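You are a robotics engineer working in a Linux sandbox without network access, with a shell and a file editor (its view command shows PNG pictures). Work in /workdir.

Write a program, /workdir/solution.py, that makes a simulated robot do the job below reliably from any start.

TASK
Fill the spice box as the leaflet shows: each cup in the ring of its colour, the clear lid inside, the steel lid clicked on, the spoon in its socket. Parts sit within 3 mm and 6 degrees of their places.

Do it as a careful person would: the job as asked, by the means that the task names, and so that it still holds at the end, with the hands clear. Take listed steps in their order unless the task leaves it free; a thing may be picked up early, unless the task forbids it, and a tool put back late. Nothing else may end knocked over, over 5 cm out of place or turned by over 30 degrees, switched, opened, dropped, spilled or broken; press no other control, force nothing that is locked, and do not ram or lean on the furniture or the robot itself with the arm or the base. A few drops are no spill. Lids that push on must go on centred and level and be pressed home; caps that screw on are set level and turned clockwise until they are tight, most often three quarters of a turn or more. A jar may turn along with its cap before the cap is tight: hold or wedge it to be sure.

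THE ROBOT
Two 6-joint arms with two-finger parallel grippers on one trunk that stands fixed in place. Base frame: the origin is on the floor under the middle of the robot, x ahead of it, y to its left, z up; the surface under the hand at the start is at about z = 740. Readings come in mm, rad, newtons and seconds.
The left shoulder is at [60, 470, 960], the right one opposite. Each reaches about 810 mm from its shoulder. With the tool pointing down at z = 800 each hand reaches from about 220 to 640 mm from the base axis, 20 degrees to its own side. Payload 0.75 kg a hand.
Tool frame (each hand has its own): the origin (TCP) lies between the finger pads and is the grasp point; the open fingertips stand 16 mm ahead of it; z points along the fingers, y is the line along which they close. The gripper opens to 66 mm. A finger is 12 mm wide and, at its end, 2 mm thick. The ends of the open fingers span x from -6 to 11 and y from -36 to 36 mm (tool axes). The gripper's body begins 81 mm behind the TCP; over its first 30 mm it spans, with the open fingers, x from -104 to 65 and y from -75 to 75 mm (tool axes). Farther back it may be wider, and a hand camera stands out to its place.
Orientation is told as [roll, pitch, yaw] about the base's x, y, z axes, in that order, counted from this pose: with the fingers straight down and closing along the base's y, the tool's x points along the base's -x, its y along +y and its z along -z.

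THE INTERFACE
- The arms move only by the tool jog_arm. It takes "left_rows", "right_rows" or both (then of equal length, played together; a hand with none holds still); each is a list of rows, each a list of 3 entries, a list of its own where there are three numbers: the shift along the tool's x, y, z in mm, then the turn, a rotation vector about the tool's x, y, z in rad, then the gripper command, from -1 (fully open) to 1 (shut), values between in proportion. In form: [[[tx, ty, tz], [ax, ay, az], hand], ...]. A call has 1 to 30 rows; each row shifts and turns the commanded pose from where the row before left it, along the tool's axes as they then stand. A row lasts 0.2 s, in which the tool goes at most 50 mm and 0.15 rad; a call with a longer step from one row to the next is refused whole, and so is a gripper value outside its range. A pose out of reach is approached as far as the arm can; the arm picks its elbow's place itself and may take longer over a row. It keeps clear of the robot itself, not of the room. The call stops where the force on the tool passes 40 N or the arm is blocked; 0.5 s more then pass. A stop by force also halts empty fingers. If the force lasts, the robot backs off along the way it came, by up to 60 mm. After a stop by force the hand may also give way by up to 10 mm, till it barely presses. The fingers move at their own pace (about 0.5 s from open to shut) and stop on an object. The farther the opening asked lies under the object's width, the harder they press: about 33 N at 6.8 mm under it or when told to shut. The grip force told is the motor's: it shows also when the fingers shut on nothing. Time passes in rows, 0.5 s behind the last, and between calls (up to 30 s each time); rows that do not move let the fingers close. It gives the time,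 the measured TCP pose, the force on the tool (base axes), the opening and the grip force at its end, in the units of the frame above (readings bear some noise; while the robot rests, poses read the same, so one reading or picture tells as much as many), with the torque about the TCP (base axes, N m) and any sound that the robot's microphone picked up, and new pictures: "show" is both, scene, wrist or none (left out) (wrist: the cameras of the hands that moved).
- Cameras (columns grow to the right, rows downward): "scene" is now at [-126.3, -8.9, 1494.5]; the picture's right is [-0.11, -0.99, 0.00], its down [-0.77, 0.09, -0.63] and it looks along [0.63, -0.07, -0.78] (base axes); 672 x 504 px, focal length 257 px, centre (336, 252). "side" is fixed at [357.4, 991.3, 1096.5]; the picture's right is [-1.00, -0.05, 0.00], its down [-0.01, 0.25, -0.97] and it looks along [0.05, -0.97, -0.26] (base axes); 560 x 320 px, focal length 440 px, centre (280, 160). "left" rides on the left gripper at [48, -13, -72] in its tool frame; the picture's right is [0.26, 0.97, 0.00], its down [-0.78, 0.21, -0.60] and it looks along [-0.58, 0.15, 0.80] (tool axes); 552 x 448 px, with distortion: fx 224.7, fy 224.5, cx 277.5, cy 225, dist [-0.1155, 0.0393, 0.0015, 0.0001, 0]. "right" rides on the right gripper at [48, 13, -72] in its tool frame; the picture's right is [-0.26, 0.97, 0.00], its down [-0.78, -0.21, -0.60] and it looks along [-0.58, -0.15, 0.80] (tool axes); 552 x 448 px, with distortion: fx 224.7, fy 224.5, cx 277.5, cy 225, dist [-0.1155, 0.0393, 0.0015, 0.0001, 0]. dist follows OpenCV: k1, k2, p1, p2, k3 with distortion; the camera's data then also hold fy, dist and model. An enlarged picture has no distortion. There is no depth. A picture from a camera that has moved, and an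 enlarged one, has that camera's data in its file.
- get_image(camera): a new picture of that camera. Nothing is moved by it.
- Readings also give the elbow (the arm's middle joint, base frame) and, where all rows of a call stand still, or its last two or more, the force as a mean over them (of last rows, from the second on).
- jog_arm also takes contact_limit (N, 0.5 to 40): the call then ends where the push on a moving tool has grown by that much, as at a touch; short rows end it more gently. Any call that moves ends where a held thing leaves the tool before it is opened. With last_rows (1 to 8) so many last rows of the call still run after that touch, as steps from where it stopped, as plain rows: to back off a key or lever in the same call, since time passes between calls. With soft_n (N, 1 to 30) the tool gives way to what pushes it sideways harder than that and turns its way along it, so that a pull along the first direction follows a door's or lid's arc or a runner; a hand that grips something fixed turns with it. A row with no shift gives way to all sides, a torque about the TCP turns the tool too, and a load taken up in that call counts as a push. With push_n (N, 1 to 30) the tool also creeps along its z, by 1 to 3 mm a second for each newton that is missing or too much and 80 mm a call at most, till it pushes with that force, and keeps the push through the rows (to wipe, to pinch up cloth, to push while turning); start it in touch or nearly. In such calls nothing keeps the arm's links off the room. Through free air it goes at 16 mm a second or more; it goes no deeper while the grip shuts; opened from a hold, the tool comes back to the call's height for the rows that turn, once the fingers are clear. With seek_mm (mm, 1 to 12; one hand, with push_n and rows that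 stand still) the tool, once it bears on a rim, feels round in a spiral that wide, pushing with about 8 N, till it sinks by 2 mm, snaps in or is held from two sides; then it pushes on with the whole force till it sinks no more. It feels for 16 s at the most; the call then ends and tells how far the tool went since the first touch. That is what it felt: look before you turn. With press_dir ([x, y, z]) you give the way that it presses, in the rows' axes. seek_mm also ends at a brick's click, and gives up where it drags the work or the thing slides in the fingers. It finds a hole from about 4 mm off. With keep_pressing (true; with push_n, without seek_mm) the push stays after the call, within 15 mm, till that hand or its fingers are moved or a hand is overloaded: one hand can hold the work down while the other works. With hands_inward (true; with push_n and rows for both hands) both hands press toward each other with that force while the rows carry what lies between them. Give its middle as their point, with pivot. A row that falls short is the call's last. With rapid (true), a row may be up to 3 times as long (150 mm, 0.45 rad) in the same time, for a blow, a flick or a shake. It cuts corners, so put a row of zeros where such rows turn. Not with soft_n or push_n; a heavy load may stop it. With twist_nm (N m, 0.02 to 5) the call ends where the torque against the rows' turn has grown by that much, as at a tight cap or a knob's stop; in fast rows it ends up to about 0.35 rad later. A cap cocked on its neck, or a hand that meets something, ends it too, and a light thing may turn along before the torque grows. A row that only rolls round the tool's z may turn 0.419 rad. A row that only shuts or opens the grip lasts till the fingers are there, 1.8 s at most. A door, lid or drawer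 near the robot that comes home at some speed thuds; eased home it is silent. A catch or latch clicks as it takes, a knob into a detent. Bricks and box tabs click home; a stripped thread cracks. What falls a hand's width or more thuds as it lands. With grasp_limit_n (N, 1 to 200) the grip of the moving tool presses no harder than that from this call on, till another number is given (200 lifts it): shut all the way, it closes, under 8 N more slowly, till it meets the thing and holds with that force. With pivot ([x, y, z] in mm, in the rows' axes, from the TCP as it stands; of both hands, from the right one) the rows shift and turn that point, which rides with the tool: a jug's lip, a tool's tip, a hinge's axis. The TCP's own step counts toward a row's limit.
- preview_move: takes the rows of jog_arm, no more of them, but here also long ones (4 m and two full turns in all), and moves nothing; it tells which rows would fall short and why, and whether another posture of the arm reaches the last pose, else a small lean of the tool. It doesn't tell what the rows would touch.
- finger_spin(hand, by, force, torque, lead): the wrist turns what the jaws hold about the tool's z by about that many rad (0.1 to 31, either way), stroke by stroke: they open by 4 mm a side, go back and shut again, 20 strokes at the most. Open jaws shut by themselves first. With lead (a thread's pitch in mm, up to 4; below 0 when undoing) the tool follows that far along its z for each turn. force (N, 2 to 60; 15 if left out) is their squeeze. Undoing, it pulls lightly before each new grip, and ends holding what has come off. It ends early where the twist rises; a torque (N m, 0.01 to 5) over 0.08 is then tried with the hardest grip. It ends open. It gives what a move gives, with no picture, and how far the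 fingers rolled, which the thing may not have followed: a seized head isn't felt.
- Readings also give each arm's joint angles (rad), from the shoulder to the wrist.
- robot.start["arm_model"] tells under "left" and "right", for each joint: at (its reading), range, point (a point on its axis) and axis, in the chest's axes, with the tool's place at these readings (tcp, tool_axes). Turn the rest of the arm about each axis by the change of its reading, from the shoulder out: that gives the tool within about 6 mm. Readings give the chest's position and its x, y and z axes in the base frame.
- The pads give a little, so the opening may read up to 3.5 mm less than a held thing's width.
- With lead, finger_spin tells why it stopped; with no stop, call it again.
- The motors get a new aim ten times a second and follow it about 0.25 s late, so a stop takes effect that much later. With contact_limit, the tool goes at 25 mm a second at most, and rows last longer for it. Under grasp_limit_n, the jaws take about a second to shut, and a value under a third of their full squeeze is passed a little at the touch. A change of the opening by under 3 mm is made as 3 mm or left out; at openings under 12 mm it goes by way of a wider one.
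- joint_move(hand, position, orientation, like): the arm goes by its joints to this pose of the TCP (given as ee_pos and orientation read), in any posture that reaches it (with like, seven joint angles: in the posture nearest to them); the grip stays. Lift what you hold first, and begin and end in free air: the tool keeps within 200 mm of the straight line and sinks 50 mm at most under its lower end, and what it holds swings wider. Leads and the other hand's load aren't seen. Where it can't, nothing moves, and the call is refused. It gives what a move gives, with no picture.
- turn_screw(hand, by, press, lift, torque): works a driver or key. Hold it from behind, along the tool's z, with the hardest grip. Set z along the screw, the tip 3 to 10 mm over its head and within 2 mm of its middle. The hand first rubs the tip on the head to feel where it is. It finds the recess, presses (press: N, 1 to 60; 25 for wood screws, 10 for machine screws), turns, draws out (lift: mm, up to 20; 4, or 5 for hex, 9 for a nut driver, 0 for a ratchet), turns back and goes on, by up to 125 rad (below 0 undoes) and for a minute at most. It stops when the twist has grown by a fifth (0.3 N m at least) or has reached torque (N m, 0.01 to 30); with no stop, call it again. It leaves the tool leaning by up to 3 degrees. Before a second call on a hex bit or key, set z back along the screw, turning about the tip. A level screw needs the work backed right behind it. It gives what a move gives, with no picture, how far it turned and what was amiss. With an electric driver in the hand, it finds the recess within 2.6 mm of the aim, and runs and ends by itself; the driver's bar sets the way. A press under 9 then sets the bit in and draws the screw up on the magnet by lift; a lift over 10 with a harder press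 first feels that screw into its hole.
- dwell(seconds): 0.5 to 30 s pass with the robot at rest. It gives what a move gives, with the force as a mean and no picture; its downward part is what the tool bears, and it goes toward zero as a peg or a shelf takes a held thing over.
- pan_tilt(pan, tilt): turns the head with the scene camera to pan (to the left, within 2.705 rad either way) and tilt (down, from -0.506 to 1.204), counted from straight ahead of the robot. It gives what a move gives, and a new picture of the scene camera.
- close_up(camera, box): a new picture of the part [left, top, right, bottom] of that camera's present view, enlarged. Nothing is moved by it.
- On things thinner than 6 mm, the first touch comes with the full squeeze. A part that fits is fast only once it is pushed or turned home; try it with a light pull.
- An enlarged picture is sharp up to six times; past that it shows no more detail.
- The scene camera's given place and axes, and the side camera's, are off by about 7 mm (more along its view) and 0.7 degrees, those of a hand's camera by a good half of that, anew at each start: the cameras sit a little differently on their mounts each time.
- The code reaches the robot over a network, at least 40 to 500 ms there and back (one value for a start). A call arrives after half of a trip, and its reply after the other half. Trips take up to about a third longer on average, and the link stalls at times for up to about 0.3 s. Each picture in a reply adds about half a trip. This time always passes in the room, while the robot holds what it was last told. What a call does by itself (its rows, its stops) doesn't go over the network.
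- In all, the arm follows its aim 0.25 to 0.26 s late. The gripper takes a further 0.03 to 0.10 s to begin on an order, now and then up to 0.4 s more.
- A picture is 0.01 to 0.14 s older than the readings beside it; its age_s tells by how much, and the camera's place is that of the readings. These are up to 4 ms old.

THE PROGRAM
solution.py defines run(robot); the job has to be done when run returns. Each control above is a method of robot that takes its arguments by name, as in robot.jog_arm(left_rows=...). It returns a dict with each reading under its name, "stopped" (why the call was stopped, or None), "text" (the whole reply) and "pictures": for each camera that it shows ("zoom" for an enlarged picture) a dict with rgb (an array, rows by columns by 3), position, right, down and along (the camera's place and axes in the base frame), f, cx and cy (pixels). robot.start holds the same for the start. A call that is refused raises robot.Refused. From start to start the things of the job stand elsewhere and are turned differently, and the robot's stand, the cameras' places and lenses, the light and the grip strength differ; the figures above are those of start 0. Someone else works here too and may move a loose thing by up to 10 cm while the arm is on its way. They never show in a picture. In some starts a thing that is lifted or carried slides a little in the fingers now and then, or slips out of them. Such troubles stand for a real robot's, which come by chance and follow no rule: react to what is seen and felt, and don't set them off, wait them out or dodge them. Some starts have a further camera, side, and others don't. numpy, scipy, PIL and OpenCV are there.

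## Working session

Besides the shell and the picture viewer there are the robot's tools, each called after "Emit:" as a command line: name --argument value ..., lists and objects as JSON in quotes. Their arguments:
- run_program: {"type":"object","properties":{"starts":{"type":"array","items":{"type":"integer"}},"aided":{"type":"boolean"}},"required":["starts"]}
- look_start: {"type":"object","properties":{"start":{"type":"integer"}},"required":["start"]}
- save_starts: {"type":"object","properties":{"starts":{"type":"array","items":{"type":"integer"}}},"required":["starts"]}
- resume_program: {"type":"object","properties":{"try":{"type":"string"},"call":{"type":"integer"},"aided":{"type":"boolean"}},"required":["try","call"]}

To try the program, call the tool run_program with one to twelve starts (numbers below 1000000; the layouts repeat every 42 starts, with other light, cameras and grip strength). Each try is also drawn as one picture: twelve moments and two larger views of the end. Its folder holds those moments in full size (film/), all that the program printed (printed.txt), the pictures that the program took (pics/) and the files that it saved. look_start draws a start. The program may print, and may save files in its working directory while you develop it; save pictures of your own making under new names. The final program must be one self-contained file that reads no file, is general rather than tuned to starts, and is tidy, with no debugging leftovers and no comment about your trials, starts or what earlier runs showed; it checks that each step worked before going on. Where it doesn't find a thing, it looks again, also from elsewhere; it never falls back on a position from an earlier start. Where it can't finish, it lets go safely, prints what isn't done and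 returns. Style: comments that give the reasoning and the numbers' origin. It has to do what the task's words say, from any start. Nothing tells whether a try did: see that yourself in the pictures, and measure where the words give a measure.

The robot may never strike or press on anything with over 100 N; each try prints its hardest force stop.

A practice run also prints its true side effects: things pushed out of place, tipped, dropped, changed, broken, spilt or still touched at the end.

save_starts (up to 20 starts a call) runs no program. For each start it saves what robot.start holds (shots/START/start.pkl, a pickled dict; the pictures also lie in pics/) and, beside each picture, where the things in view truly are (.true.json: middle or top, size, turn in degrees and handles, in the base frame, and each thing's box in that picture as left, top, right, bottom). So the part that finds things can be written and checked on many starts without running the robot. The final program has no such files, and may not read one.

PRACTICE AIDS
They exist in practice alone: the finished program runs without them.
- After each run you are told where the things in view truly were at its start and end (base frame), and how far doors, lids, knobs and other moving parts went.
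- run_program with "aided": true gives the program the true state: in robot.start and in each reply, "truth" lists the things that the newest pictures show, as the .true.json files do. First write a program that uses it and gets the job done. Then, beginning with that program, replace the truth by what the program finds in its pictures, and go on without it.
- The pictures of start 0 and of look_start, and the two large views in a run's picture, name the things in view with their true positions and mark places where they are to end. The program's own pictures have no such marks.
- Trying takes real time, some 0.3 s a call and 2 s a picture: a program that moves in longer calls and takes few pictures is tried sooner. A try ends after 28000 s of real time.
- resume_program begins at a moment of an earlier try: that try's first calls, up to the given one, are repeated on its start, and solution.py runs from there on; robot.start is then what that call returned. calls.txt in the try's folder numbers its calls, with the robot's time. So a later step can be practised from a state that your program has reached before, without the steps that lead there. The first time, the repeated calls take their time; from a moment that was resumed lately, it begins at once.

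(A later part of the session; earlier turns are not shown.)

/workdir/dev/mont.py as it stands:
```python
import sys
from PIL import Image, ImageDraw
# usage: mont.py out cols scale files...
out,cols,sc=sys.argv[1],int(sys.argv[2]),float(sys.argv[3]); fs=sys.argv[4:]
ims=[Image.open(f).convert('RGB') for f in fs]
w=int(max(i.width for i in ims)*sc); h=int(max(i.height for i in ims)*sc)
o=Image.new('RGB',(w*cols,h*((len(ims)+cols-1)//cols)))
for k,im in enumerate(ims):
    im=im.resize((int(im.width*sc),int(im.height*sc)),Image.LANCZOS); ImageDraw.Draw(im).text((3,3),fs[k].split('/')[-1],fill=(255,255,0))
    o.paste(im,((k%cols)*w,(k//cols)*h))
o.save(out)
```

Emit:
run_program --starts '[42,45,46,47,50,51,52,53,56,59,60,61]' --aided true

```text
start 42: the program ran to its end; ended at 597 s after 341 calls; force stops 0; side effects: none; picture: runs/016_start42/film.png
truly, at the start (base frame, mm): spice box middle [490.0, 18.0, 768.0], turned -90.0 degrees; cup holder middle [533.0, -332.0, 759.0], turned -87.0 degrees; salt cup middle [401.0, -227.0, 770.0], turned -87.0 degrees; turmeric cup middle [309.0, -391.0, 770.0], turned -176.0 degrees; mustard seed cup middle [480.0, -190.0, 770.0], turned 95.0 degrees; fennel cup middle [394.0, -304.0, 770.0], turned -87.0 degrees; chilli powder cup middle [562.0, -145.0, 770.0], turned -87.0 degrees; cumin cup middle [390.0, -135.0, 770.0], turned -38.0 degrees; rock salt cup middle [300.0, -35.0, 761.0], turned -112.0 degrees; clear inner lid middle [373.0, 235.0, 759.0], turned -83.0 degrees; spice spoon middle [312.0, -151.0, 791.0], turned -87.0 degrees; spice box lid middle [505.0, 378.0, 774.0], turned -83.0 degrees; spice board middle [453.0, -270.0, 755.0], turned -87.0 degrees; lid board middle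 [442.0, 310.0, 744.0], turned -83.0 degrees
truly, at the end (base frame, mm): spice box middle [471.0, 12.0, 768.0], turned -91.0 degrees; cup holder middle [472.0, 25.0, 755.0], turned -92.0 degrees; salt cup middle [472.0, 25.0, 766.0], turned -90.0 degrees; turmeric cup middle [469.0, -32.0, 766.0], turned -59.0 degrees; mustard seed cup middle [520.0, -5.0, 766.0], turned -29.0 degrees; fennel cup middle [521.0, 51.0, 766.0], turned -30.0 degrees; chilli powder cup middle [474.0, 81.0, 766.0], turned -75.0 degrees; cumin cup middle [425.0, 54.0, 766.0], turned -85.0 degrees; rock salt cup middle [423.0, -1.0, 766.0], turned -129.0 degrees; clear inner lid middle [472.0, 25.0, 798.0], turned -129.0 degrees; spice spoon middle [469.0, -83.0, 792.0], turned -91.0 degrees; spice box lid middle [471.0, 25.0, 813.0], turned -117.0 degrees; lid board middle [442.0, 310.0, 744.0], turned -83.0 degrees; spice board middle [453.0, -270.0, 755.0], turned -87.0 degrees; yellow t-shirt middle [633.0, -591.0, 772.0], its own corners (two of the hem, then the upper outer ends) [[554.0, -595.0, 741.0], [626.0, -587.0, 741.0], [682.0, -689.0, 741.0], [578.0, -514.0, 741.0]], the middle of its top edge [717.0, -614.0, 745.0], 21% lying open; blue napkin middle [642.0, 618.0, 765.0], its own corners [[600.0, 626.0, 741.0], [638.0, 728.0, 741.0], [592.0, 637.0, 789.0], [707.0, 494.0, 743.0]], 21% lying open
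[594] END hold1y-1 salt1 fenn1 must1 chil2 turm2 rock1 cumi2 clea1 stee0 spoo2y0t3

start 45: the program ran to its end; ended at 508 s after 312 calls; force stops 0; side effects: none; picture: runs/016_start45/film.png
truly, at the start (base frame, mm): spice box middle [490.0, -32.0, 768.0], turned -90.0 degrees; cup holder middle [553.0, -416.0, 759.0], turned -49.0 degrees; salt cup middle [402.0, -285.0, 770.0], turned -93.0 degrees; turmeric cup middle [340.0, -457.0, 770.0], turned 146.0 degrees; mustard seed cup middle [293.0, -93.0, 761.0], turned -62.0 degrees; fennel cup middle [387.0, -374.0, 770.0], turned -142.0 degrees; chilli powder cup middle [586.0, -234.0, 770.0], turned 62.0 degrees; cumin cup middle [289.0, -281.0, 770.0], turned 142.0 degrees; rock salt cup middle [497.0, -237.0, 770.0], turned 98.0 degrees; clear inner lid middle [362.0, 187.0, 759.0], turned -92.0 degrees; spice spoon middle [322.0, -201.0, 791.0], turned -93.0 degrees; spice box lid middle [514.0, 308.0, 774.0], turned -92.0 degrees; spice board middle [450.0, -333.0, 755.0], turned -93.0 degrees; lid board middle [442.0, 250.0, 744.0], turned -92.0 degrees; spice box leaflet middle [768.0, -24.0, 873.0], turned -85.0 degrees
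truly, at the end (base frame, mm): spice box middle [474.0, -40.0, 768.0], turned -91.0 degrees; cup holder middle [474.0, -27.0, 755.0], turned -91.0 degrees; salt cup middle [474.0, -27.0, 766.0], turned -109.0 degrees; turmeric cup middle [472.0, -83.0, 766.0], turned -94.0 degrees; mustard seed cup middle [521.0, -57.0, 766.0], turned 58.0 degrees; fennel cup middle [523.0, 1.0, 766.0], turned -68.0 degrees; chilli powder cup middle [476.0, 30.0, 766.0], turned 122.0 degrees; cumin cup middle [426.0, 2.0, 766.0], turned 142.0 degrees; rock salt cup middle [425.0, -54.0, 766.0], turned 98.0 degrees; clear inner lid middle [474.0, -27.0, 798.0], turned -138.0 degrees; spice spoon middle [473.0, -133.0, 792.0], turned -90.0 degrees; spice box lid middle [474.0, -27.0, 813.0], turned -92.0 degrees; spice board middle [449.0, -333.0, 755.0], turned -93.0 degrees; lid board middle [442.0, 250.0, 744.0], turned -92.0 degrees; blue napkin middle [642.0, 568.0, 765.0], its own corners [[600.0, 576.0, 741.0], [638.0, 678.0, 741.0], [592.0, 587.0, 789.0], [707.0, 444.0, 743.0]], 21% lying open; yellow t-shirt middle [633.0, -641.0, 772.0], its own corners (two of the hem, then the upper outer ends) [[554.0, -645.0, 741.0], [626.0, -637.0, 741.0], [682.0, -739.0, 741.0], [578.0, -564.0, 741.0]], the middle of its top edge [717.0, -664.0, 745.0], 21% lying open
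[505] END hold1y0 salt0 fenn1 must2 chil1 turm1 rock0 cumi0 clea0 stee0 spoo1y1

start 46: the program ran to its end; ended at 590 s after 373 calls; force stops 0; side effects: none; picture: runs/016_start46/film.png
truly, at the start (base frame, mm): spice box middle [540.0, 68.0, 768.0], turned -90.0 degrees; cup holder middle [603.0, -321.0, 756.0], turned -93.0 degrees; salt cup middle [437.0, -182.0, 770.0], turned -126.0 degrees; turmeric cup middle [378.0, -278.0, 770.0], turned -30.0 degrees; mustard seed cup middle [570.0, -101.0, 770.0], turned 106.0 degrees; fennel cup middle [440.0, -247.0, 770.0], turned -90.0 degrees; chilli powder cup middle [649.0, -103.0, 770.0], turned 37.0 degrees; cumin cup middle [417.0, -96.0, 770.0], turned -142.0 degrees; rock salt cup middle [370.0, -6.0, 761.0], turned -156.0 degrees; clear inner lid middle [432.0, 285.0, 759.0], turned -86.0 degrees; spice spoon middle [365.0, -90.0, 791.0], turned -90.0 degrees; spice box lid middle [572.0, 420.0, 774.0], turned -86.0 degrees; spice board middle [500.0, -215.0, 755.0], turned -90.0 degrees; lid board middle [506.0, 356.0, 744.0], turned -86.0 degrees
truly, at the end (base frame, mm): spice box middle [504.0, 61.0, 768.0], turned -92.0 degrees; cup holder middle [505.0, 74.0, 755.0], turned -92.0 degrees; salt cup middle [506.0, 74.0, 766.0], turned -144.0 degrees; turmeric cup middle [503.0, 18.0, 766.0], turned 28.0 degrees; mustard seed cup middle [552.0, 45.0, 766.0], turned 75.0 degrees; fennel cup middle [555.0, 101.0, 766.0], turned 148.0 degrees; chilli powder cup middle [507.0, 130.0, 766.0], turned 65.0 degrees; cumin cup middle [459.0, 104.0, 766.0], turned -175.0 degrees; rock salt cup middle [455.0, 47.0, 766.0], turned -56.0 degrees; clear inner lid middle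 [504.0, 73.0, 798.0], turned -113.0 degrees; spice spoon middle [501.0, -32.0, 792.0], turned -92.0 degrees; spice box lid middle [504.0, 74.0, 813.0], turned -135.0 degrees; lid board middle [506.0, 356.0, 744.0], turned -86.0 degrees; yellow t-shirt middle [683.0, -541.0, 772.0], its own corners (two of the hem, then the upper outer ends) [[604.0, -545.0, 741.0], [676.0, -537.0, 741.0], [732.0, -639.0, 741.0], [628.0, -464.0, 741.0]], the middle of its top edge [767.0, -564.0, 745.0], 21% lying open; spice board middle [500.0, -216.0, 755.0], turned -90.0 degrees
[588] END hold1y0 salt2 fenn1 must1 chil1 turm1 rock1 cumi2 clea1 stee0 spoo1y0

start 47: the program ran to its end; ended at 632 s after 384 calls; force stops 0; side effects: none; picture: runs/016_start47/film.png
truly, at the start (base frame, mm): spice box middle [473.0, 74.0, 768.0], turned -89.0 degrees; cup holder middle [575.0, -291.0, 756.0], turned 169.0 degrees; salt cup middle [400.0, -170.0, 770.0], turned -90.0 degrees; turmeric cup middle [293.0, -321.0, 770.0], turned -130.0 degrees; mustard seed cup middle [480.0, -95.0, 770.0], turned -90.0 degrees; fennel cup middle [423.0, -318.0, 770.0], turned 78.0 degrees; chilli powder cup middle [599.0, -74.0, 770.0], turned 115.0 degrees; cumin cup middle [322.0, -154.0, 770.0], turned -15.0 degrees; rock salt cup middle [298.0, 33.0, 761.0], turned 85.0 degrees; clear inner lid middle [354.0, 285.0, 759.0], turned -91.0 degrees; spice spoon middle [314.0, -90.0, 791.0], turned -90.0 degrees; spice box lid middle [505.0, 408.0, 774.0], turned -91.0 degrees; spice board middle [450.0, -215.0, 755.0], turned -90.0 degrees; lid board middle [433.0, 349.0, 744.0], turned -91.0 degrees
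truly, at the end (base frame, mm): spice box middle [441.0, 71.0, 768.0], turned -88.0 degrees; cup holder middle [441.0, 85.0, 755.0], turned -88.0 degrees; salt cup middle [442.0, 84.0, 766.0], turned -42.0 degrees; turmeric cup middle [444.0, 28.0, 766.0], turned -24.0 degrees; mustard seed cup middle [492.0, 59.0, 766.0], turned -147.0 degrees; fennel cup middle [488.0, 114.0, 766.0], turned 141.0 degrees; chilli powder cup middle [440.0, 140.0, 766.0], turned 147.0 degrees; cumin cup middle [393.0, 111.0, 766.0], turned -12.0 degrees; rock salt cup middle [394.0, 54.0, 766.0], turned 173.0 degrees; clear inner lid middle [442.0, 85.0, 798.0], turned -118.0 degrees; spice spoon middle [444.0, -21.0, 792.0], turned -88.0 degrees; spice box lid middle [441.0, 84.0, 813.0], turned -148.0 degrees; lid board middle [433.0, 349.0, 744.0], turned -91.0 degrees; yellow t-shirt middle [633.0, -541.0, 772.0], its own corners (two of the hem, then the upper outer ends) [[554.0, -545.0, 741.0], [626.0, -537.0, 741.0], [682.0, -639.0, 741.0], [578.0, -464.0, 741.0]], the middle of its top edge [717.0, -564.0, 745.0], 21% lying open; spice board middle [450.0, -215.0, 755.0], turned -90.0 degrees; blue napkin middle [642.0, 668.0, 765.0], its own corners [[600.0, 676.0, 741.0], [638.0, 778.0, 741.0], [592.0, 687.0, 789.0], [707.0, 544.0, 743.0]], 21% lying open
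[398] Trouble: stopped in row 4 (left hand): the held thing left the tool.
[629] END hold1y0 salt1 fenn0 must2 chil1 turm2 rock1 cumi2 clea2 stee0 spoo1y0t2

start 50: the program ran to its end; ended at 739 s after 476 calls; force stops 0; side effects: none; picture: runs/016_start50/film.png
truly, at the start (base frame, mm): spice box middle [490.0, 18.0, 768.0], turned -90.0 degrees; cup holder middle [581.0, -369.0, 755.0], turned -159.0 degrees; salt cup middle [448.0, -218.0, 770.0], turned -161.0 degrees; turmeric cup middle [420.0, -405.0, 770.0], turned 105.0 degrees; mustard seed cup middle [469.0, -126.0, 770.0], turned -47.0 degrees; fennel cup middle [384.0, -343.0, 770.0], turned -94.0 degrees; chilli powder cup middle [600.0, -126.0, 770.0], turned 143.0 degrees; cumin cup middle [324.0, -201.0, 770.0], turned -75.0 degrees; rock salt cup middle [315.0, -27.0, 761.0], turned -118.0 degrees; clear inner lid middle [386.0, 233.0, 759.0], turned -84.0 degrees; spice spoon middle [315.0, -140.0, 791.0], turned -90.0 degrees; spice box lid middle [520.0, 374.0, 774.0], turned -84.0 degrees; spice board middle [450.0, -265.0, 755.0], turned -90.0 degrees; lid board middle [456.0, 306.0, 744.0], turned -84.0 degrees
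truly, at the end (base frame, mm): spice box middle [450.0, 15.0, 768.0], turned -88.0 degrees; cup holder middle [451.0, 28.0, 755.0], turned -87.0 degrees; salt cup middle [452.0, 28.0, 766.0], turned -144.0 degrees; turmeric cup middle [455.0, -27.0, 766.0], turned -163.0 degrees; mustard seed cup middle [501.0, 1.0, 766.0], turned -163.0 degrees; fennel cup middle [498.0, 58.0, 766.0], turned -16.0 degrees; chilli powder cup middle [449.0, 84.0, 766.0], turned 177.0 degrees; cumin cup middle [402.0, 54.0, 766.0], turned 168.0 degrees; rock salt cup middle [405.0, -3.0, 766.0], turned -129.0 degrees; clear inner lid middle [450.0, 28.0, 798.0], turned -107.0 degrees; spice spoon middle [454.0, -78.0, 792.0], turned -88.0 degrees; spice box lid middle [450.0, 28.0, 813.0], turned -127.0 degrees; lid board middle [456.0, 306.0, 744.0], turned -84.0 degrees; spice board middle [450.0, -265.0, 755.0], turned -90.0 degrees; yellow t-shirt middle [633.0, -591.0, 772.0], its own corners (two of the hem, then the upper outer ends) [[554.0, -595.0, 741.0], [626.0, -587.0, 741.0], [682.0, -689.0, 741.0], [578.0, -514.0, 741.0]], the middle of its top edge [717.0, -614.0, 745.0], 21% lying open; blue napkin middle [642.0, 618.0, 765.0], its own corners [[600.0, 626.0, 741.0], [638.0, 728.0, 741.0], [592.0, 637.0, 789.0], [707.0, 494.0, 743.0]], 21% lying open
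[66] Trouble: the left hand does not see the box where it should be.
[737] END hold2y1 salt2 fenn1 must2 chil1 turm4 rock3 cumi2 clea0 stee0 spoo1y0

start 51: the program ran to its end; ended at 573 s after 347 calls; force stops 0; side effects: none; picture: runs/016_start51/film.png
truly, at the start (base frame, mm): spice box middle [502.0, 16.0, 768.0], turned -92.0 degrees; cup holder middle [569.0, -371.0, 756.0], turned -73.0 degrees; salt cup middle [391.0, -225.0, 770.0], turned -162.0 degrees; turmeric cup middle [322.0, -365.0, 770.0], turned -45.0 degrees; mustard seed cup middle [386.0, -133.0, 770.0], turned 93.0 degrees; fennel cup middle [390.0, -297.0, 770.0], turned -90.0 degrees; chilli powder cup middle [595.0, -214.0, 770.0], turned 32.0 degrees; cumin cup middle [321.0, -46.0, 761.0], turned -66.0 degrees; rock salt cup middle [475.0, -210.0, 770.0], turned 168.0 degrees; clear inner lid middle [371.0, 231.0, 759.0], turned -91.0 degrees; spice spoon middle [315.0, -140.0, 791.0], turned -90.0 degrees; spice box lid middle [522.0, 353.0, 774.0], turned -91.0 degrees; spice board middle [450.0, -265.0, 755.0], turned -90.0 degrees; lid board middle [450.0, 295.0, 744.0], turned -91.0 degrees
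truly, at the end (base frame, mm): spice box middle [471.0, 8.0, 768.0], turned -93.0 degrees; cup holder middle [473.0, 22.0, 755.0], turned -92.0 degrees; salt cup middle [473.0, 23.0, 766.0], turned -165.0 degrees; turmeric cup middle [472.0, -34.0, 766.0], turned -18.0 degrees; mustard seed cup middle [521.0, -9.0, 766.0], turned -151.0 degrees; fennel cup middle [523.0, 47.0, 766.0], turned -18.0 degrees; chilli powder cup middle [476.0, 78.0, 766.0], turned 45.0 degrees; cumin cup middle [427.0, 52.0, 766.0], turned -128.0 degrees; rock salt cup middle [424.0, -4.0, 766.0], turned 166.0 degrees; clear inner lid middle [472.0, 21.0, 798.0], turned -109.0 degrees; spice spoon middle [467.0, -85.0, 792.0], turned -93.0 degrees; spice box lid middle [472.0, 21.0, 813.0], turned -139.0 degrees; lid board middle [450.0, 295.0, 744.0], turned -91.0 degrees; spice board middle [450.0, -265.0, 755.0], turned -90.0 degrees; yellow t-shirt middle [633.0, -591.0, 772.0], its own corners (two of the hem, then the upper outer ends) [[554.0, -595.0, 741.0], [626.0, -587.0, 741.0], [682.0, -689.0, 741.0], [578.0, -514.0, 741.0]], the middle of its top edge [717.0, -614.0, 745.0], 21% lying open; blue napkin middle [642.0, 618.0, 765.0], its own corners [[600.0, 626.0, 741.0], [638.0, 728.0, 741.0], [592.0, 637.0, 789.0], [707.0, 494.0, 743.0]], 21% lying open
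[570] END hold2y1 salt2 fenn2 must2 chil2 turm3 rock2 cumi2 clea0 stee0 spoo1y0

start 52: the program ran to its end; ended at 658 s after 412 calls; force stops 0; side effects: none; picture: runs/016_start52/film.png
truly, at the start (base frame, mm): spice box middle [484.0, 29.0, 768.0], turned -92.0 degrees; cup holder middle [538.0, -340.0, 759.0], turned 84.0 degrees; salt cup middle [386.0, -225.0, 770.0], turned -87.0 degrees; turmeric cup middle [304.0, -378.0, 770.0], turned -66.0 degrees; mustard seed cup middle [424.0, -150.0, 770.0], turned -65.0 degrees; fennel cup middle [380.0, -302.0, 770.0], turned -87.0 degrees; chilli powder cup middle [578.0, -192.0, 770.0], turned 109.0 degrees; cumin cup middle [304.0, -49.0, 761.0], turned 125.0 degrees; rock salt cup middle [338.0, -162.0, 770.0], turned 12.0 degrees; clear inner lid middle [364.0, 254.0, 759.0], turned -91.0 degrees; spice spoon middle [297.0, -149.0, 791.0], turned -87.0 degrees; spice box lid middle [514.0, 378.0, 774.0], turned -91.0 degrees; spice board middle [438.0, -267.0, 755.0], turned -87.0 degrees; lid board middle [443.0, 319.0, 744.0], turned -91.0 degrees; yellow t-shirt middle [633.0, -591.0, 772.0], its own corners (two of the hem, then the upper outer ends) [[554.0, -595.0, 741.0], [626.0, -587.0, 741.0], [682.0, -689.0, 741.0], [578.0, -514.0, 741.0]], the middle of its top edge [717.0, -614.0, 745.0], 21% lying open
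truly, at the end (base frame, mm): spice box middle [460.0, 22.0, 768.0], turned -93.0 degrees; cup holder middle [460.0, 34.0, 755.0], turned -93.0 degrees; salt cup middle [461.0, 35.0, 766.0], turned -136.0 degrees; turmeric cup middle [457.0, -20.0, 766.0], turned -54.0 degrees; mustard seed cup middle [507.0, 5.0, 766.0], turned -10.0 degrees; fennel cup middle [510.0, 59.0, 766.0], turned -15.0 degrees; chilli powder cup middle [463.0, 91.0, 766.0], turned 150.0 degrees; cumin cup middle [413.0, 64.0, 766.0], turned 91.0 degrees; rock salt cup middle [411.0, 8.0, 766.0], turned -127.0 degrees; clear inner lid middle [461.0, 34.0, 798.0], turned -140.0 degrees; spice spoon middle [455.0, -70.0, 792.0], turned -93.0 degrees; spice box lid middle [460.0, 35.0, 813.0], turned -124.0 degrees; lid board middle [443.0, 319.0, 744.0], turned -91.0 degrees; spice board middle [438.0, -268.0, 755.0], turned -87.0 degrees; yellow t-shirt middle [633.0, -591.0, 772.0], its own corners (two of the hem, then the upper outer ends) [[554.0, -595.0, 741.0], [626.0, -587.0, 741.0], [682.0, -689.0, 741.0], [578.0, -514.0, 741.0]], the middle of its top edge [717.0, -614.0, 745.0], 21% lying open; blue napkin middle [642.0, 618.0, 765.0], its own corners [[600.0, 626.0, 741.0], [638.0, 728.0, 741.0], [592.0, 637.0, 789.0], [707.0, 494.0, 743.0]], 21% lying open
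[655] END hold1y0 salt0 fenn2 must1 chil1 turm1 rock2 cumi2 clea1 stee1 spoo1y0

start 53: the program ran to its end; ended at 601 s after 367 calls; force stops 0; side effects: none; picture: runs/016_start53/film.png
truly, at the start (base frame, mm): spice box middle [490.0, 18.0, 768.0], turned -90.0 degrees; cup holder middle [533.0, -338.0, 759.0], turned -92.0 degrees; salt cup middle [410.0, -223.0, 770.0], turned -92.0 degrees; turmeric cup middle [310.0, -312.0, 770.0], turned -92.0 degrees; mustard seed cup middle [476.0, -189.0, 770.0], turned -120.0 degrees; fennel cup middle [398.0, -300.0, 770.0], turned -92.0 degrees; chilli powder cup middle [582.0, -212.0, 770.0], turned -163.0 degrees; cumin cup middle [347.0, -199.0, 770.0], turned -96.0 degrees; rock salt cup middle [282.0, -67.0, 761.0], turned -70.0 degrees; clear inner lid middle [355.0, 230.0, 759.0], turned -89.0 degrees; spice spoon middle [328.0, -140.0, 791.0], turned -92.0 degrees; spice box lid middle [502.0, 358.0, 774.0], turned -89.0 degrees; spice board middle [459.0, -270.0, 755.0], turned -92.0 degrees; lid board middle [433.0, 297.0, 744.0], turned -89.0 degrees
truly, at the end (base frame, mm): spice box middle [466.0, 21.0, 768.0], turned -87.0 degrees; cup holder middle [466.0, 34.0, 755.0], turned -87.0 degrees; salt cup middle [467.0, 34.0, 766.0], turned -48.0 degrees; turmeric cup middle [471.0, -22.0, 766.0], turned 13.0 degrees; mustard seed cup middle [517.0, 9.0, 766.0], turned 154.0 degrees; fennel cup middle [514.0, 64.0, 766.0], turned -28.0 degrees; chilli powder cup middle [463.0, 89.0, 766.0], turned -127.0 degrees; cumin cup middle [417.0, 61.0, 766.0], turned -92.0 degrees; rock salt cup middle [420.0, 3.0, 766.0], turned -21.0 degrees; clear inner lid middle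 [466.0, 33.0, 798.0], turned -116.0 degrees; spice spoon middle [472.0, -71.0, 792.0], turned -87.0 degrees; spice box lid middle [466.0, 34.0, 813.0], turned -132.0 degrees; lid board middle [433.0, 297.0, 744.0], turned -89.0 degrees; spice board middle [459.0, -270.0, 755.0], turned -92.0 degrees; yellow t-shirt middle [633.0, -591.0, 772.0], its own corners (two of the hem, then the upper outer ends) [[554.0, -595.0, 741.0], [626.0, -587.0, 741.0], [682.0, -689.0, 741.0], [578.0, -514.0, 741.0]], the middle of its top edge [717.0, -614.0, 745.0], 21% lying open; blue napkin middle [642.0, 618.0, 765.0], its own corners [[600.0, 626.0, 741.0], [638.0, 728.0, 741.0], [592.0, 637.0, 789.0], [707.0, 494.0, 743.0]], 21% lying open
[489] Trouble: stopped in row 5 (left hand): the held thing left the tool.
[598] END hold1y0 salt2 fenn2 must2 chil1 turm3 rock2 cumi2 clea1 stee1 spoo2y0

start 56: the program ran to its end; ended at 541 s after 331 calls; force stops 0; side effects: none; picture: runs/016_start56/film.png
truly, at the start (base frame, mm): spice box middle [503.0, 27.0, 768.0], turned -88.0 degrees; cup holder middle [575.0, -337.0, 759.0], turned -92.0 degrees; salt cup middle [400.0, -220.0, 770.0], turned -90.0 degrees; turmeric cup middle [299.0, -355.0, 770.0], turned -85.0 degrees; mustard seed cup middle [409.0, -144.0, 770.0], turned 53.0 degrees; fennel cup middle [390.0, -297.0, 770.0], turned -90.0 degrees; chilli powder cup middle [598.0, -164.0, 770.0], turned 174.0 degrees; cumin cup middle [334.0, -224.0, 770.0], turned 128.0 degrees; rock salt cup middle [321.0, -47.0, 761.0], turned 101.0 degrees; clear inner lid middle [379.0, 238.0, 759.0], turned -88.0 degrees; spice spoon middle [315.0, -140.0, 791.0], turned -90.0 degrees; spice box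 lid middle [522.0, 370.0, 774.0], turned -88.0 degrees; spice board middle [450.0, -265.0, 755.0], turned -90.0 degrees; lid board middle [454.0, 307.0, 744.0], turned -88.0 degrees
truly, at the end (base frame, mm): spice box middle [473.0, 22.0, 768.0], turned -84.0 degrees; cup holder middle [472.0, 34.0, 755.0], turned -85.0 degrees; salt cup middle [473.0, 35.0, 766.0], turned -23.0 degrees; turmeric cup middle [478.0, -23.0, 766.0], turned -63.0 degrees; mustard seed cup middle [523.0, 11.0, 766.0], turned 148.0 degrees; fennel cup middle [519.0, 67.0, 766.0], turned -114.0 degrees; chilli powder cup middle [467.0, 90.0, 766.0], turned -133.0 degrees; cumin cup middle [421.0, 57.0, 766.0], turned 104.0 degrees; rock salt cup middle [426.0, 0.0, 766.0], turned 122.0 degrees; clear inner lid middle [471.0, 34.0, 798.0], turned -96.0 degrees; spice spoon middle [483.0, -72.0, 792.0], turned -84.0 degrees; spice box lid middle [472.0, 35.0, 813.0], turned -112.0 degrees; lid board middle [454.0, 307.0, 744.0], turned -88.0 degrees; spice board middle [450.0, -265.0, 755.0], turned -90.0 degrees; yellow t-shirt middle [633.0, -591.0, 772.0], its own corners (two of the hem, then the upper outer ends) [[554.0, -595.0, 741.0], [626.0, -587.0, 741.0], [682.0, -689.0, 741.0], [578.0, -514.0, 741.0]], the middle of its top edge [717.0, -614.0, 745.0], 21% lying open; blue napkin middle [642.0, 618.0, 765.0], its own corners [[600.0, 626.0, 741.0], [638.0, 728.0, 741.0], [592.0, 637.0, 789.0], [707.0, 494.0, 743.0]], 21% lying open
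[538] END hold1y-1 salt1 fenn2 must1 chil1 turm2 rock2 cumi1 clea1 stee0 spoo1y0t2

start 59: the program ran to its end; ended at 913 s after 553 calls; force stops 2, the hardest at 42 N; side effects: none; picture: runs/016_start59/film.png
truly, at the start (base frame, mm): spice box middle [475.0, 72.0, 768.0], turned -86.0 degrees; cup holder middle [556.0, -310.0, 759.0], turned 108.0 degrees; salt cup middle [398.0, -176.0, 770.0], turned -89.0 degrees; turmeric cup middle [395.0, -366.0, 770.0], turned 63.0 degrees; mustard seed cup middle [322.0, -6.0, 761.0], turned -91.0 degrees; fennel cup middle [398.0, -236.0, 770.0], turned -172.0 degrees; chilli powder cup middle [559.0, -138.0, 770.0], turned -104.0 degrees; cumin cup middle [331.0, -187.0, 770.0], turned 44.0 degrees; rock salt cup middle [463.0, -100.0, 770.0], turned 177.0 degrees; clear inner lid middle [354.0, 310.0, 759.0], turned -94.0 degrees; spice spoon middle [311.0, -97.0, 791.0], turned -89.0 degrees; spice box lid middle [511.0, 425.0, 774.0], turned -94.0 degrees; spice board middle [449.0, -220.0, 755.0], turned -89.0 degrees; lid board middle [437.0, 370.0, 744.0], turned -94.0 degrees
truly, at the end (base frame, mm): spice box middle [448.0, 58.0, 768.0], turned -79.0 degrees; cup holder middle [446.0, 70.0, 755.0], turned -79.0 degrees; salt cup middle [447.0, 70.0, 766.0], turned -92.0 degrees; turmeric cup middle [457.0, 14.0, 766.0], turned 149.0 degrees; mustard seed cup middle [500.0, 51.0, 766.0], turned -64.0 degrees; fennel cup middle [488.0, 107.0, 766.0], turned 155.0 degrees; chilli powder cup middle [435.0, 125.0, 766.0], turned -77.0 degrees; cumin cup middle [395.0, 87.0, 766.0], turned 131.0 degrees; rock salt cup middle [405.0, 33.0, 766.0], turned -172.0 degrees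; clear inner lid middle [446.0, 71.0, 798.0], turned -114.0 degrees; spice spoon middle [466.0, -33.0, 792.0], turned -80.0 degrees; spice box lid middle [446.0, 70.0, 813.0], turned -144.0 degrees; lid board middle [437.0, 370.0, 744.0], turned -94.0 degrees; yellow t-shirt middle [633.0, -541.0, 772.0], its own corners (two of the hem, then the upper outer ends) [[554.0, -545.0, 741.0], [626.0, -537.0, 741.0], [682.0, -639.0, 741.0], [578.0, -464.0, 741.0]], the middle of its top edge [717.0, -564.0, 745.0], 21% lying open; spice board middle [449.0, -220.0, 755.0], turned -89.0 degrees; blue napkin middle [642.0, 668.0, 765.0], its own corners [[600.0, 676.0, 741.0], [638.0, 778.0, 741.0], [592.0, 687.0, 789.0], [707.0, 544.0, 743.0]], 21% lying open
[197] Trouble: stopped in row 10 (right hand): the force on the tool passed its limit at 40 N (the readings are from
[773] Trouble: the left hand does not see the steel lid where it should be.
[910] END hold1y0 salt2 fenn1 must2 chil1 turm2 rock2 cumi3 clea1 stee1 spoo1y-1

start 60: the program ran to its end; ended at 561 s after 367 calls; force stops 0; side effects: none; picture: runs/016_start60/film.png
truly, at the start (base frame, mm): spice box middle [490.0, 18.0, 768.0], turned -90.0 degrees; cup holder middle [560.0, -369.0, 759.0], turned -27.0 degrees; salt cup middle [402.0, -238.0, 770.0], turned -87.0 degrees; turmeric cup middle [365.0, -388.0, 770.0], turned -101.0 degrees; mustard seed cup middle [468.0, -211.0, 770.0], turned -153.0 degrees; fennel cup middle [396.0, -316.0, 770.0], turned -87.0 degrees; chilli powder cup middle [592.0, -142.0, 770.0], turned -165.0 degrees; cumin cup middle [292.0, -250.0, 770.0], turned 141.0 degrees; rock salt cup middle [314.0, -15.0, 761.0], turned -97.0 degrees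; clear inner lid middle [360.0, 225.0, 759.0], turned -89.0 degrees; spice spoon middle [312.0, -163.0, 791.0], turned -87.0 degrees; spice box lid middle [505.0, 355.0, 774.0], turned -89.0 degrees; spice board middle [454.0, -280.0, 755.0], turned -87.0 degrees; lid board middle [436.0, 293.0, 744.0], turned -89.0 degrees
truly, at the end (base frame, mm): spice box middle [471.0, 8.0, 768.0], turned -94.0 degrees; cup holder middle [473.0, 21.0, 755.0], turned -95.0 degrees; salt cup middle [473.0, 21.0, 766.0], turned -106.0 degrees; turmeric cup middle [467.0, -36.0, 766.0], turned -30.0 degrees; mustard seed cup middle [519.0, -11.0, 766.0], turned 68.0 degrees; fennel cup middle [524.0, 45.0, 766.0], turned -121.0 degrees; chilli powder cup middle [478.0, 77.0, 766.0], turned -137.0 degrees; cumin cup middle [428.0, 53.0, 766.0], turned 137.0 degrees; rock salt cup middle [422.0, -3.0, 766.0], turned 14.0 degrees; clear inner lid middle [474.0, 22.0, 798.0], turned -138.0 degrees; spice spoon middle [465.0, -83.0, 792.0], turned -95.0 degrees; spice box lid middle [472.0, 21.0, 813.0], turned -123.0 degrees; lid board middle [436.0, 293.0, 744.0], turned -89.0 degrees; spice board middle [454.0, -280.0, 755.0], turned -87.0 degrees; yellow t-shirt middle [633.0, -590.0, 772.0], its own corners (two of the hem, then the upper outer ends) [[554.0, -595.0, 741.0], [626.0, -587.0, 741.0], [682.0, -689.0, 741.0], [579.0, -513.0, 741.0]], the middle of its top edge [717.0, -613.0, 745.0], 21% lying open; blue napkin middle [641.0, 618.0, 765.0], its own corners [[600.0, 626.0, 741.0], [638.0, 728.0, 741.0], [592.0, 637.0, 789.0], [707.0, 494.0, 743.0]], 21% lying open
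[560] END hold1y-1 salt1 fenn2 must1 chil2 turm1 rock1 cumi3 clea2 stee0 spoo2y-1t4

start 61: the program ran to its end; ended at 491 s after 317 calls; force stops 0; side effects: none; picture: runs/016_start61/film.png
truly, at the start (base frame, mm): spice box middle [490.0, -82.0, 768.0], turned -90.0 degrees; cup holder middle [524.0, -455.0, 759.0], turned -93.0 degrees; salt cup middle [404.0, -337.0, 770.0], turned -93.0 degrees; turmeric cup middle [321.0, -460.0, 770.0], turned -96.0 degrees; mustard seed cup middle [472.0, -250.0, 770.0], turned -11.0 degrees; fennel cup middle [390.0, -414.0, 770.0], turned -93.0 degrees; chilli powder cup middle [544.0, -306.0, 770.0], turned -171.0 degrees; cumin cup middle [293.0, -354.0, 770.0], turned 65.0 degrees; rock salt cup middle [323.0, -111.0, 761.0], turned 126.0 degrees; clear inner lid middle [359.0, 151.0, 759.0], turned -94.0 degrees; spice spoon middle [323.0, -253.0, 791.0], turned -93.0 degrees; spice box lid middle [516.0, 266.0, 774.0], turned -94.0 degrees; spice board middle [451.0, -385.0, 755.0], turned -93.0 degrees; lid board middle [442.0, 211.0, 744.0], turned -94.0 degrees; spice box leaflet middle [761.0, -100.0, 873.0], turned -91.0 degrees
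truly, at the end (base frame, mm): spice box middle [465.0, -77.0, 768.0], turned -91.0 degrees; cup holder middle [465.0, -65.0, 755.0], turned -90.0 degrees; salt cup middle [466.0, -64.0, 766.0], turned -95.0 degrees; turmeric cup middle [466.0, -121.0, 766.0], turned 172.0 degrees; mustard seed cup middle [513.0, -94.0, 766.0], turned 93.0 degrees; fennel cup middle [514.0, -38.0, 766.0], turned -109.0 degrees; chilli powder cup middle [466.0, -9.0, 766.0], turned -68.0 degrees; cumin cup middle [417.0, -36.0, 766.0], turned -172.0 degrees; rock salt cup middle [416.0, -92.0, 766.0], turned 110.0 degrees; clear inner lid middle [466.0, -65.0, 798.0], turned -65.0 degrees; spice spoon middle [463.0, -170.0, 792.0], turned -91.0 degrees; spice box lid middle [465.0, -64.0, 813.0], turned -109.0 degrees; spice board middle [451.0, -385.0, 755.0], turned -93.0 degrees; blue napkin middle [642.0, 518.0, 765.0], its own corners [[600.0, 526.0, 741.0], [638.0, 628.0, 741.0], [592.0, 537.0, 789.0], [707.0, 394.0, 743.0]], 21% lying open; yellow t-shirt middle [633.0, -691.0, 772.0], its own corners (two of the hem, then the upper outer ends) [[554.0, -695.0, 741.0], [626.0, -687.0, 741.0], [682.0, -789.0, 741.0], [578.0, -614.0, 741.0]], the middle of its top edge [717.0, -714.0, 745.0], 21% lying open; lid board middle [442.0, 211.0, 744.0], turned -94.0 degrees
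[489] END hold1y1 salt1 fenn1 must1 chil1 turm2 rock1 cumi1 clea1 stee0 spoo1y0
```

```bash
cd /workdir/dev; cp ../solution.py good016.py; cd ../runs; echo == 59; awk -F'[][]' '$2>=150 && $2<=300' 016_start59/log.txt | cut -c1-165 | head -70
```

```text
== 59
[150] v26 r holder  True 0.74/0.74  717 [ 0.2  0.3 -0.4 -0.  -0.1  0. ] T[ 556 -310  759]e[5 2 1]y-0@198
[156] v27 r holder HELD True 0.72/0.72  467 [-0.  -0.1 -0.5 -0.2 -0.3 -0.2] T[ 556 -311  785]e[5 2 1]y-0@198
[156] > insert right call 68
[165] v28 r holder HELD True 0.74/0.74  466 [ 0.   0.   0.  -0.2  0.   0. ] T[343  60 849]e[4 2 2]y0@3
[165] v29 r box unseen
[174] mouth [0. 0. 0.] [ 0.1 -0.7  2. ]
[177] down [ 0.6  2.8 10. ] [-5.8, -10.5, 10.0]
[179] v31 r holder HELD True 0.34/0.72 MOVED 432 [ 1.8  1.7  3.1  6.2 -7.   0.3] T[345  60 853]e[5 2 1]y-1@4t10/9
[179] v32 r box unseen
[195] mouth [0. 0. 0.] [ -9.7 -17.2   5.4]
[197] STOP right stopped in row 10 (right hand): the force on the tool passed its limit at 40 N (the readin [338.   14.2 808.9] call 95
[197] Trouble: stopped in row 10 (right hand): the force on the tool passed its limit at 40 N (the readings are from after the stop).
[197] > recover call 95
[199] > set_down right call 96
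[207] v34 r holder HELD True 0.53/0.69 MOVED 431 [-0.4  0.8  1.5  3.6  0.7 -0. ] T[ 514 -286  790]e[5 3 1]y0@209t5/5
[218] survey holder:[ 519 -283  749]y-150T[ 514 -283  759]e[5 0 0]y0@210 turmeric:[ 404 -367  745]T[ 395 -366  770]e[ 9 -1 -4]
[218] plan holder 8.55 right 0.00
[229] v38 r box  True 0.62/0.64  405 [-0.4 -0.2  1.3  0.1 -0.1  0.1] T[347  47 768]e[3 2 1]y-7@10
[229] > pick holder call 110
[236] v39 r holder  True 0.83/0.83  675 [ 0.5  0.9  0.2 -0.1 -0.1  0.1] T[ 514 -283  759]e[5 1 0]y0@210
[238] v40 r holder  True 0.75/0.75  729 [ 0.1  0.2  0.2  0.  -0.   0. ] T[ 514 -283  759]e[5 1 0]y0@210
[246] v41 r holder HELD True 0.74/0.74  456 [ 1.1 -0.8  0.1 -0.1  0.2  2. ] T[ 514 -284  787]e[5 2 0]y-0@212
[246] > insert right call 120
[255] v42 r holder HELD True 0.74/0.74  456 [-0.  -0.1 -0.1 -0.1  0.1 -0.1] T[349  57 854]e[5 2 1]y0@2
[255] v43 r box unseen
[262] mouth [0. 0. 0.] [0.2 0.6 4.4]
[265] down [2.4 0.4 7. ] [-1.9, -4.7, 11.2]
[267] v45 r holder HELD True 0.38/0.75 MOVED 421 [ 2.   1.   5.1  2.  -7.8  0.3] T[343  60 853]e[5 2 1]y-0@4t8/8
[267] v46 r box unseen
[281] mouth [0. 0. 0.] [-4.8 -9.   5.3]
[284] down [-0.7 -2.8  7.2] [-2.7, -5.6, 10.2]
[290] mouth [1.8 0.  0. ] [ -5.9 -10.1   1.7]
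[294] down [-0.8 -3.5  7.3] [1.3, 2.2, 14.2]
[300] mouth [0.9 1.6 0. ] [-4.5 -7.7  5.3]
```

```bash
cd /workdir/runs; echo == 59b; awk -F'[][]' '$2>=700 && $2<=840' 016_start59/log.txt | cut -c1-150 | head -60
```

```text
== 59b
[700] v113 l clear lid  True 0.74/0.74  190 [ 0.3 -0.2 -0.2  0.1 -0.1 -0. ] T[354 310 759]e[4 3 0]
[705] v114 l clear lid HELD True 0.71/0.71  146 [-0.5 -0.1  0.4 -0.3 -0.1  0. ] T[354 310 790]e[4 3 0]
[705] > insert left call 411
[709] v115 l clear lid HELD True 0.71/0.53  146 [ 0.4  0.  -0.5  0.4 -0.4 -0. ] T[337  47 828]e[4 3 1]
[709] v116 l box  True 0.76/0.77  123 [-0.7 -0.4 -0.2  0.1  0.1 -0. ] T[339  32 768]e[5 3 1]y0@11
[712] mouth [0. 0. 0.] [-0.6 -0.3  5.1]
[714] down [-0.1 -0.5  0.8] [-0.3, 0.5, 6.2]
[717] v117 l clear lid  True 0.80/0.71  171 [ 0.7  0.1  1.4  0.  -0.1  0. ] T[338  45 798]e[5 3 2]
[717] seated clear lid [0.6 0.2 0.6] [ 0.1 -0.1 -0. ]
[722] survey clear lid:[343  48 789]T[338  45 798]e[5 3 2]
[722] plan steel lid 2.19 left 0.00
[730] v121 l box  True 0.66/0.67  238 [ 0.1  0.  -0.7  0.   0.1  0.2] T[339  32 768]e[5 3 1]y0@11
[730] > pick steel lid call 426
[736] v122 l steel lid  True 0.74/0.74  235 [ 0.3  0.8 -1.7 -0.   0.   0. ] T[511 425 774]e[4 3 0]
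[738] v123 l steel lid  True 0.74/0.75  225 [ 0.5 -0.1 -0.3  0.  -0.1 -0. ] T[511 425 774]e[4 3 0]
[743] v124 l steel lid HELD True 0.77/0.77  183 [ 0.6 -0.2 -0.2 -0.1 -0.9 -0. ] T[507 424 800]e[4 4 0]
[743] > insert left call 434
[748] v125 l steel lid HELD True 0.72/0.71  182 [-0.  -0.  -0.  -0.1 -0.   0. ] T[336  50 839]e[4 3 3]
[748] v126 l box unseen
[748] v127 s box  True 0.39/0.73 MOVED 393 [-2.7 -4.1 -0.2  0.  -0.  -0.1] T[339  32 768]e[3 0 1]y0@11
[760] mouth [0. 0. 0.] [-0.  -0.9  4.2]
[761] down [ 0.4 -3.1  5.2] [-2.5, 1.6, 8.0]
[762] press 8 [ 0.1 -0.1  1.9] [1.2, -1.4, 14.3]
[764] press 14 [ 0.3 -0.3  1.9] [-3.0, 2.0, 17.1]
[765] press 20 [ 0.4 -0.1  1.8] [2.4, -3.4, 24.0]
[766] press 26 [ 0.5 -0.1  1.8] [-0.8, -0.1, 30.2]
[767] press 32 [ 0.6 -0.1  1.7] [-0.8, -0.3, 33.6]
[768] press 38 [ 0.5  0.4 -3.1] [0.6, -2.8, 36.9]
[769] press 44 [ 0.5  0.7 -3.1] [-2.8, 1.9, 37.0]
[770] STOP left stopped in row 2 (left hand): the force on the tool passed its limit at 42 N (the readings [336.6  42.3 842.1] call 455
[773] v128 l steel lid HELD False 0.34/0.44  181 [-0.5  0.1  1.8 -0.4 -0.3  0. ] T[338  37 861]e[ 4  3 -3]t1/3
[773] Trouble: the left hand does not see the steel lid where it should be.
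[773] > recover call 458
[773] > set_down left call 458
[777] v129 l steel lid HELD True 0.37/0.79 MOVED 177 [-0.1  1.9  5.5  3.1  0.4  0. ] T[407 266 809]e[5 3 1]
[788] survey steel lid:[407 273 749]T[405 271 774]e[2 2 0]
[788] plan steel lid 2.22 left 0.00
[796] v133 l box  True 0.47/0.66 MOVED 229 [ 2.8  4.   0.3 -0.1  0.1  0.5] T[340  32 768]e[4 3 1]y0@11
[796] > pick steel lid call 471
[801] v134 l steel lid  True 0.80/0.80  236 [ 1.8  1.5  0.4 -0.1 -0.1 -0. ] T[405 271 774]e[3 3 0]
[803] v135 l steel lid  True 0.77/0.77  223 [ 0.2 -0.1 -0.2 -0.  -0.2 -0. ] T[405 271 774]e[3 3 0]
[808] v136 l steel lid HELD True 0.76/0.76  182 [ 0.2 -0.2  0.6 -0.3 -0.8  0. ] T[401 273 802]e[3 3 0]
[808] > insert left call 479
[812] v137 l steel lid HELD True 0.71/0.45  182 [-0.1 -0.  -0.  -0.   0.  -0. ] T[339  48 844]e[4 4 2]
[812] v138 l box unseen
[822] mouth [0. 0. 0.] [0.9 0.1 2.3]
[824] down [-0.1 -1.5  2.7] [-1.0, 1.3, 5.5]
[825] press 8 [-0.3  0.2  1.3] [-2.0, 1.8, 11.0]
[826] press 14 [-0.2 -0.1  1. ] [0.9, -2.4, 17.4]
[827] SOUND heard: snap
[827] press 20 [-0.4  0.8 -0.1] [-3.8, 1.5, 19.6]
[835] survey steel lid:[341  49 789]T[337  44 813]e[4 5 1]
[835] > slide_box call 501
```

```bash
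cd /workdir/dev; rm -f m.png; R=../runs/016_start59; python3 mont.py m.png 3 0.8 $R/v127.jpg $R/v139.jpg $R/v133.jpg $R/v038.jpg $R/v030.jpg $R/v121.jpg; grep -h " s .*box " ../runs/016_*/log.txt | cut -c1-140 | head -30; grep " box " $R/log.txt | grep -v unseen | head -24 | cut -c1-140
```

```text
[73] v11 s box  False 0.13/0.15  497 [-16.2 -31.7   0.1  -0.    0.   -2.6] T[555  -2 768]e[-135    5    0]y0@0
[245] v46 s box  True 0.29/0.70 MOVED 426 [-5.5 -8.  -0.3 -0.1 -0.3  0.1] T[416 -10 768]e[2 2 0]y0@2
[146] v25 s box  True 0.36/0.65 MOVED 424 [ -4.9 -10.5  -2.2   0.6  -0.6   1.2] T[417 -11 768]e[ 2 -1  0]y0@-2
[342] v50 s box  True 0.19/0.72 MOVED 521 [-5.  -9.   0.9 -0.1 -0.1  8. ] T[343  39 768]e[4 2 1]y0@11
[748] v127 s box  True 0.39/0.73 MOVED 393 [-2.7 -4.1 -0.2  0.  -0.  -0.1] T[339  32 768]e[3 0 1]y0@11
[44] v6 l box  True 0.59  250 [ 1.3 -1.7 -0.1 -0.2 -0.1  0. ] T[475  72 768]e[2 0 0]y-1@4
[89] v15 l box  True 0.70/0.70  345 [-0.8  0.6  0.1  0.  -0.2 -0.2] T[475  72 768]e[ 2 -2  0]y-1@4
[106] v16 l box  True 0.65/0.65  349 [-3.1 -1.4  0.5 -0.1 -0.2 -0.5] T[347  47 768]e[0 0 0]y-7@10
[120] v21 r box  True 0.46  135 [-4.1 -0.2  5.6  0.6  0.8  0.5] T[347  47 768]e[3 2 0]y-7@10
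[124] v22 r box  True 0.54  161 [-0.6  1.9 -0.2  0.2  0.2 -0.1] T[347  47 768]e[3 3 0]y-7@10
[140] v24 r box  True 0.57/0.57  449 [-0.3 -0.8  1.9  0.1  0.4 -0.1] T[347  47 768]e[3 2 0]y-7@10
[229] v38 r box  True 0.62/0.64  405 [-0.4 -0.2  1.3  0.1 -0.1  0.1] T[347  47 768]e[3 2 1]y-7@10
[342] v50 s box  True 0.19/0.72 MOVED 521 [-5.  -9.   0.9 -0.1 -0.1  8. ] T[343  39 768]e[4 2 1]y0@11
[694] v111 l box  True 0.64/0.64  231 [-0.5 -1.7 -0.  -0.2  0.1  0.2] T[339  32 768]e[6 4 1]y0@11
[709] v116 l box  True 0.76/0.77  123 [-0.7 -0.4 -0.2  0.1  0.1 -0. ] T[339  32 768]e[5 3 1]y0@11
[730] v121 l box  True 0.66/0.67  238 [ 0.1  0.  -0.7  0.   0.1  0.2] T[339  32 768]e[5 3 1]y0@11
[748] v127 s box  True 0.39/0.73 MOVED 393 [-2.7 -4.1 -0.2  0.  -0.  -0.1] T[339  32 768]e[3 0 1]y0@11
[796] v133 l box  True 0.47/0.66 MOVED 229 [ 2.8  4.   0.3 -0.1  0.1  0.5] T[340  32 768]e[4 3 1]y0@11
[843] v143 l box  True 0.93/0.57  27 [0.2 0.4 0.4 0.1 0.1 0. ] T[340  32 768]e[4 4 1]y0@11
[860] v144 l box  True 0.94/0.44  25 [ 1.8  0.1  0.5 -0.   0.   0. ] T[448  58 768]e[5 4 1]y0@11
[888] v155 r box  True 0.72/0.74  88 [-0.4 -3.6  2.6  0.2  0.1 -0.9] T[448  58 768]e[4 2 2]y-0@11
```

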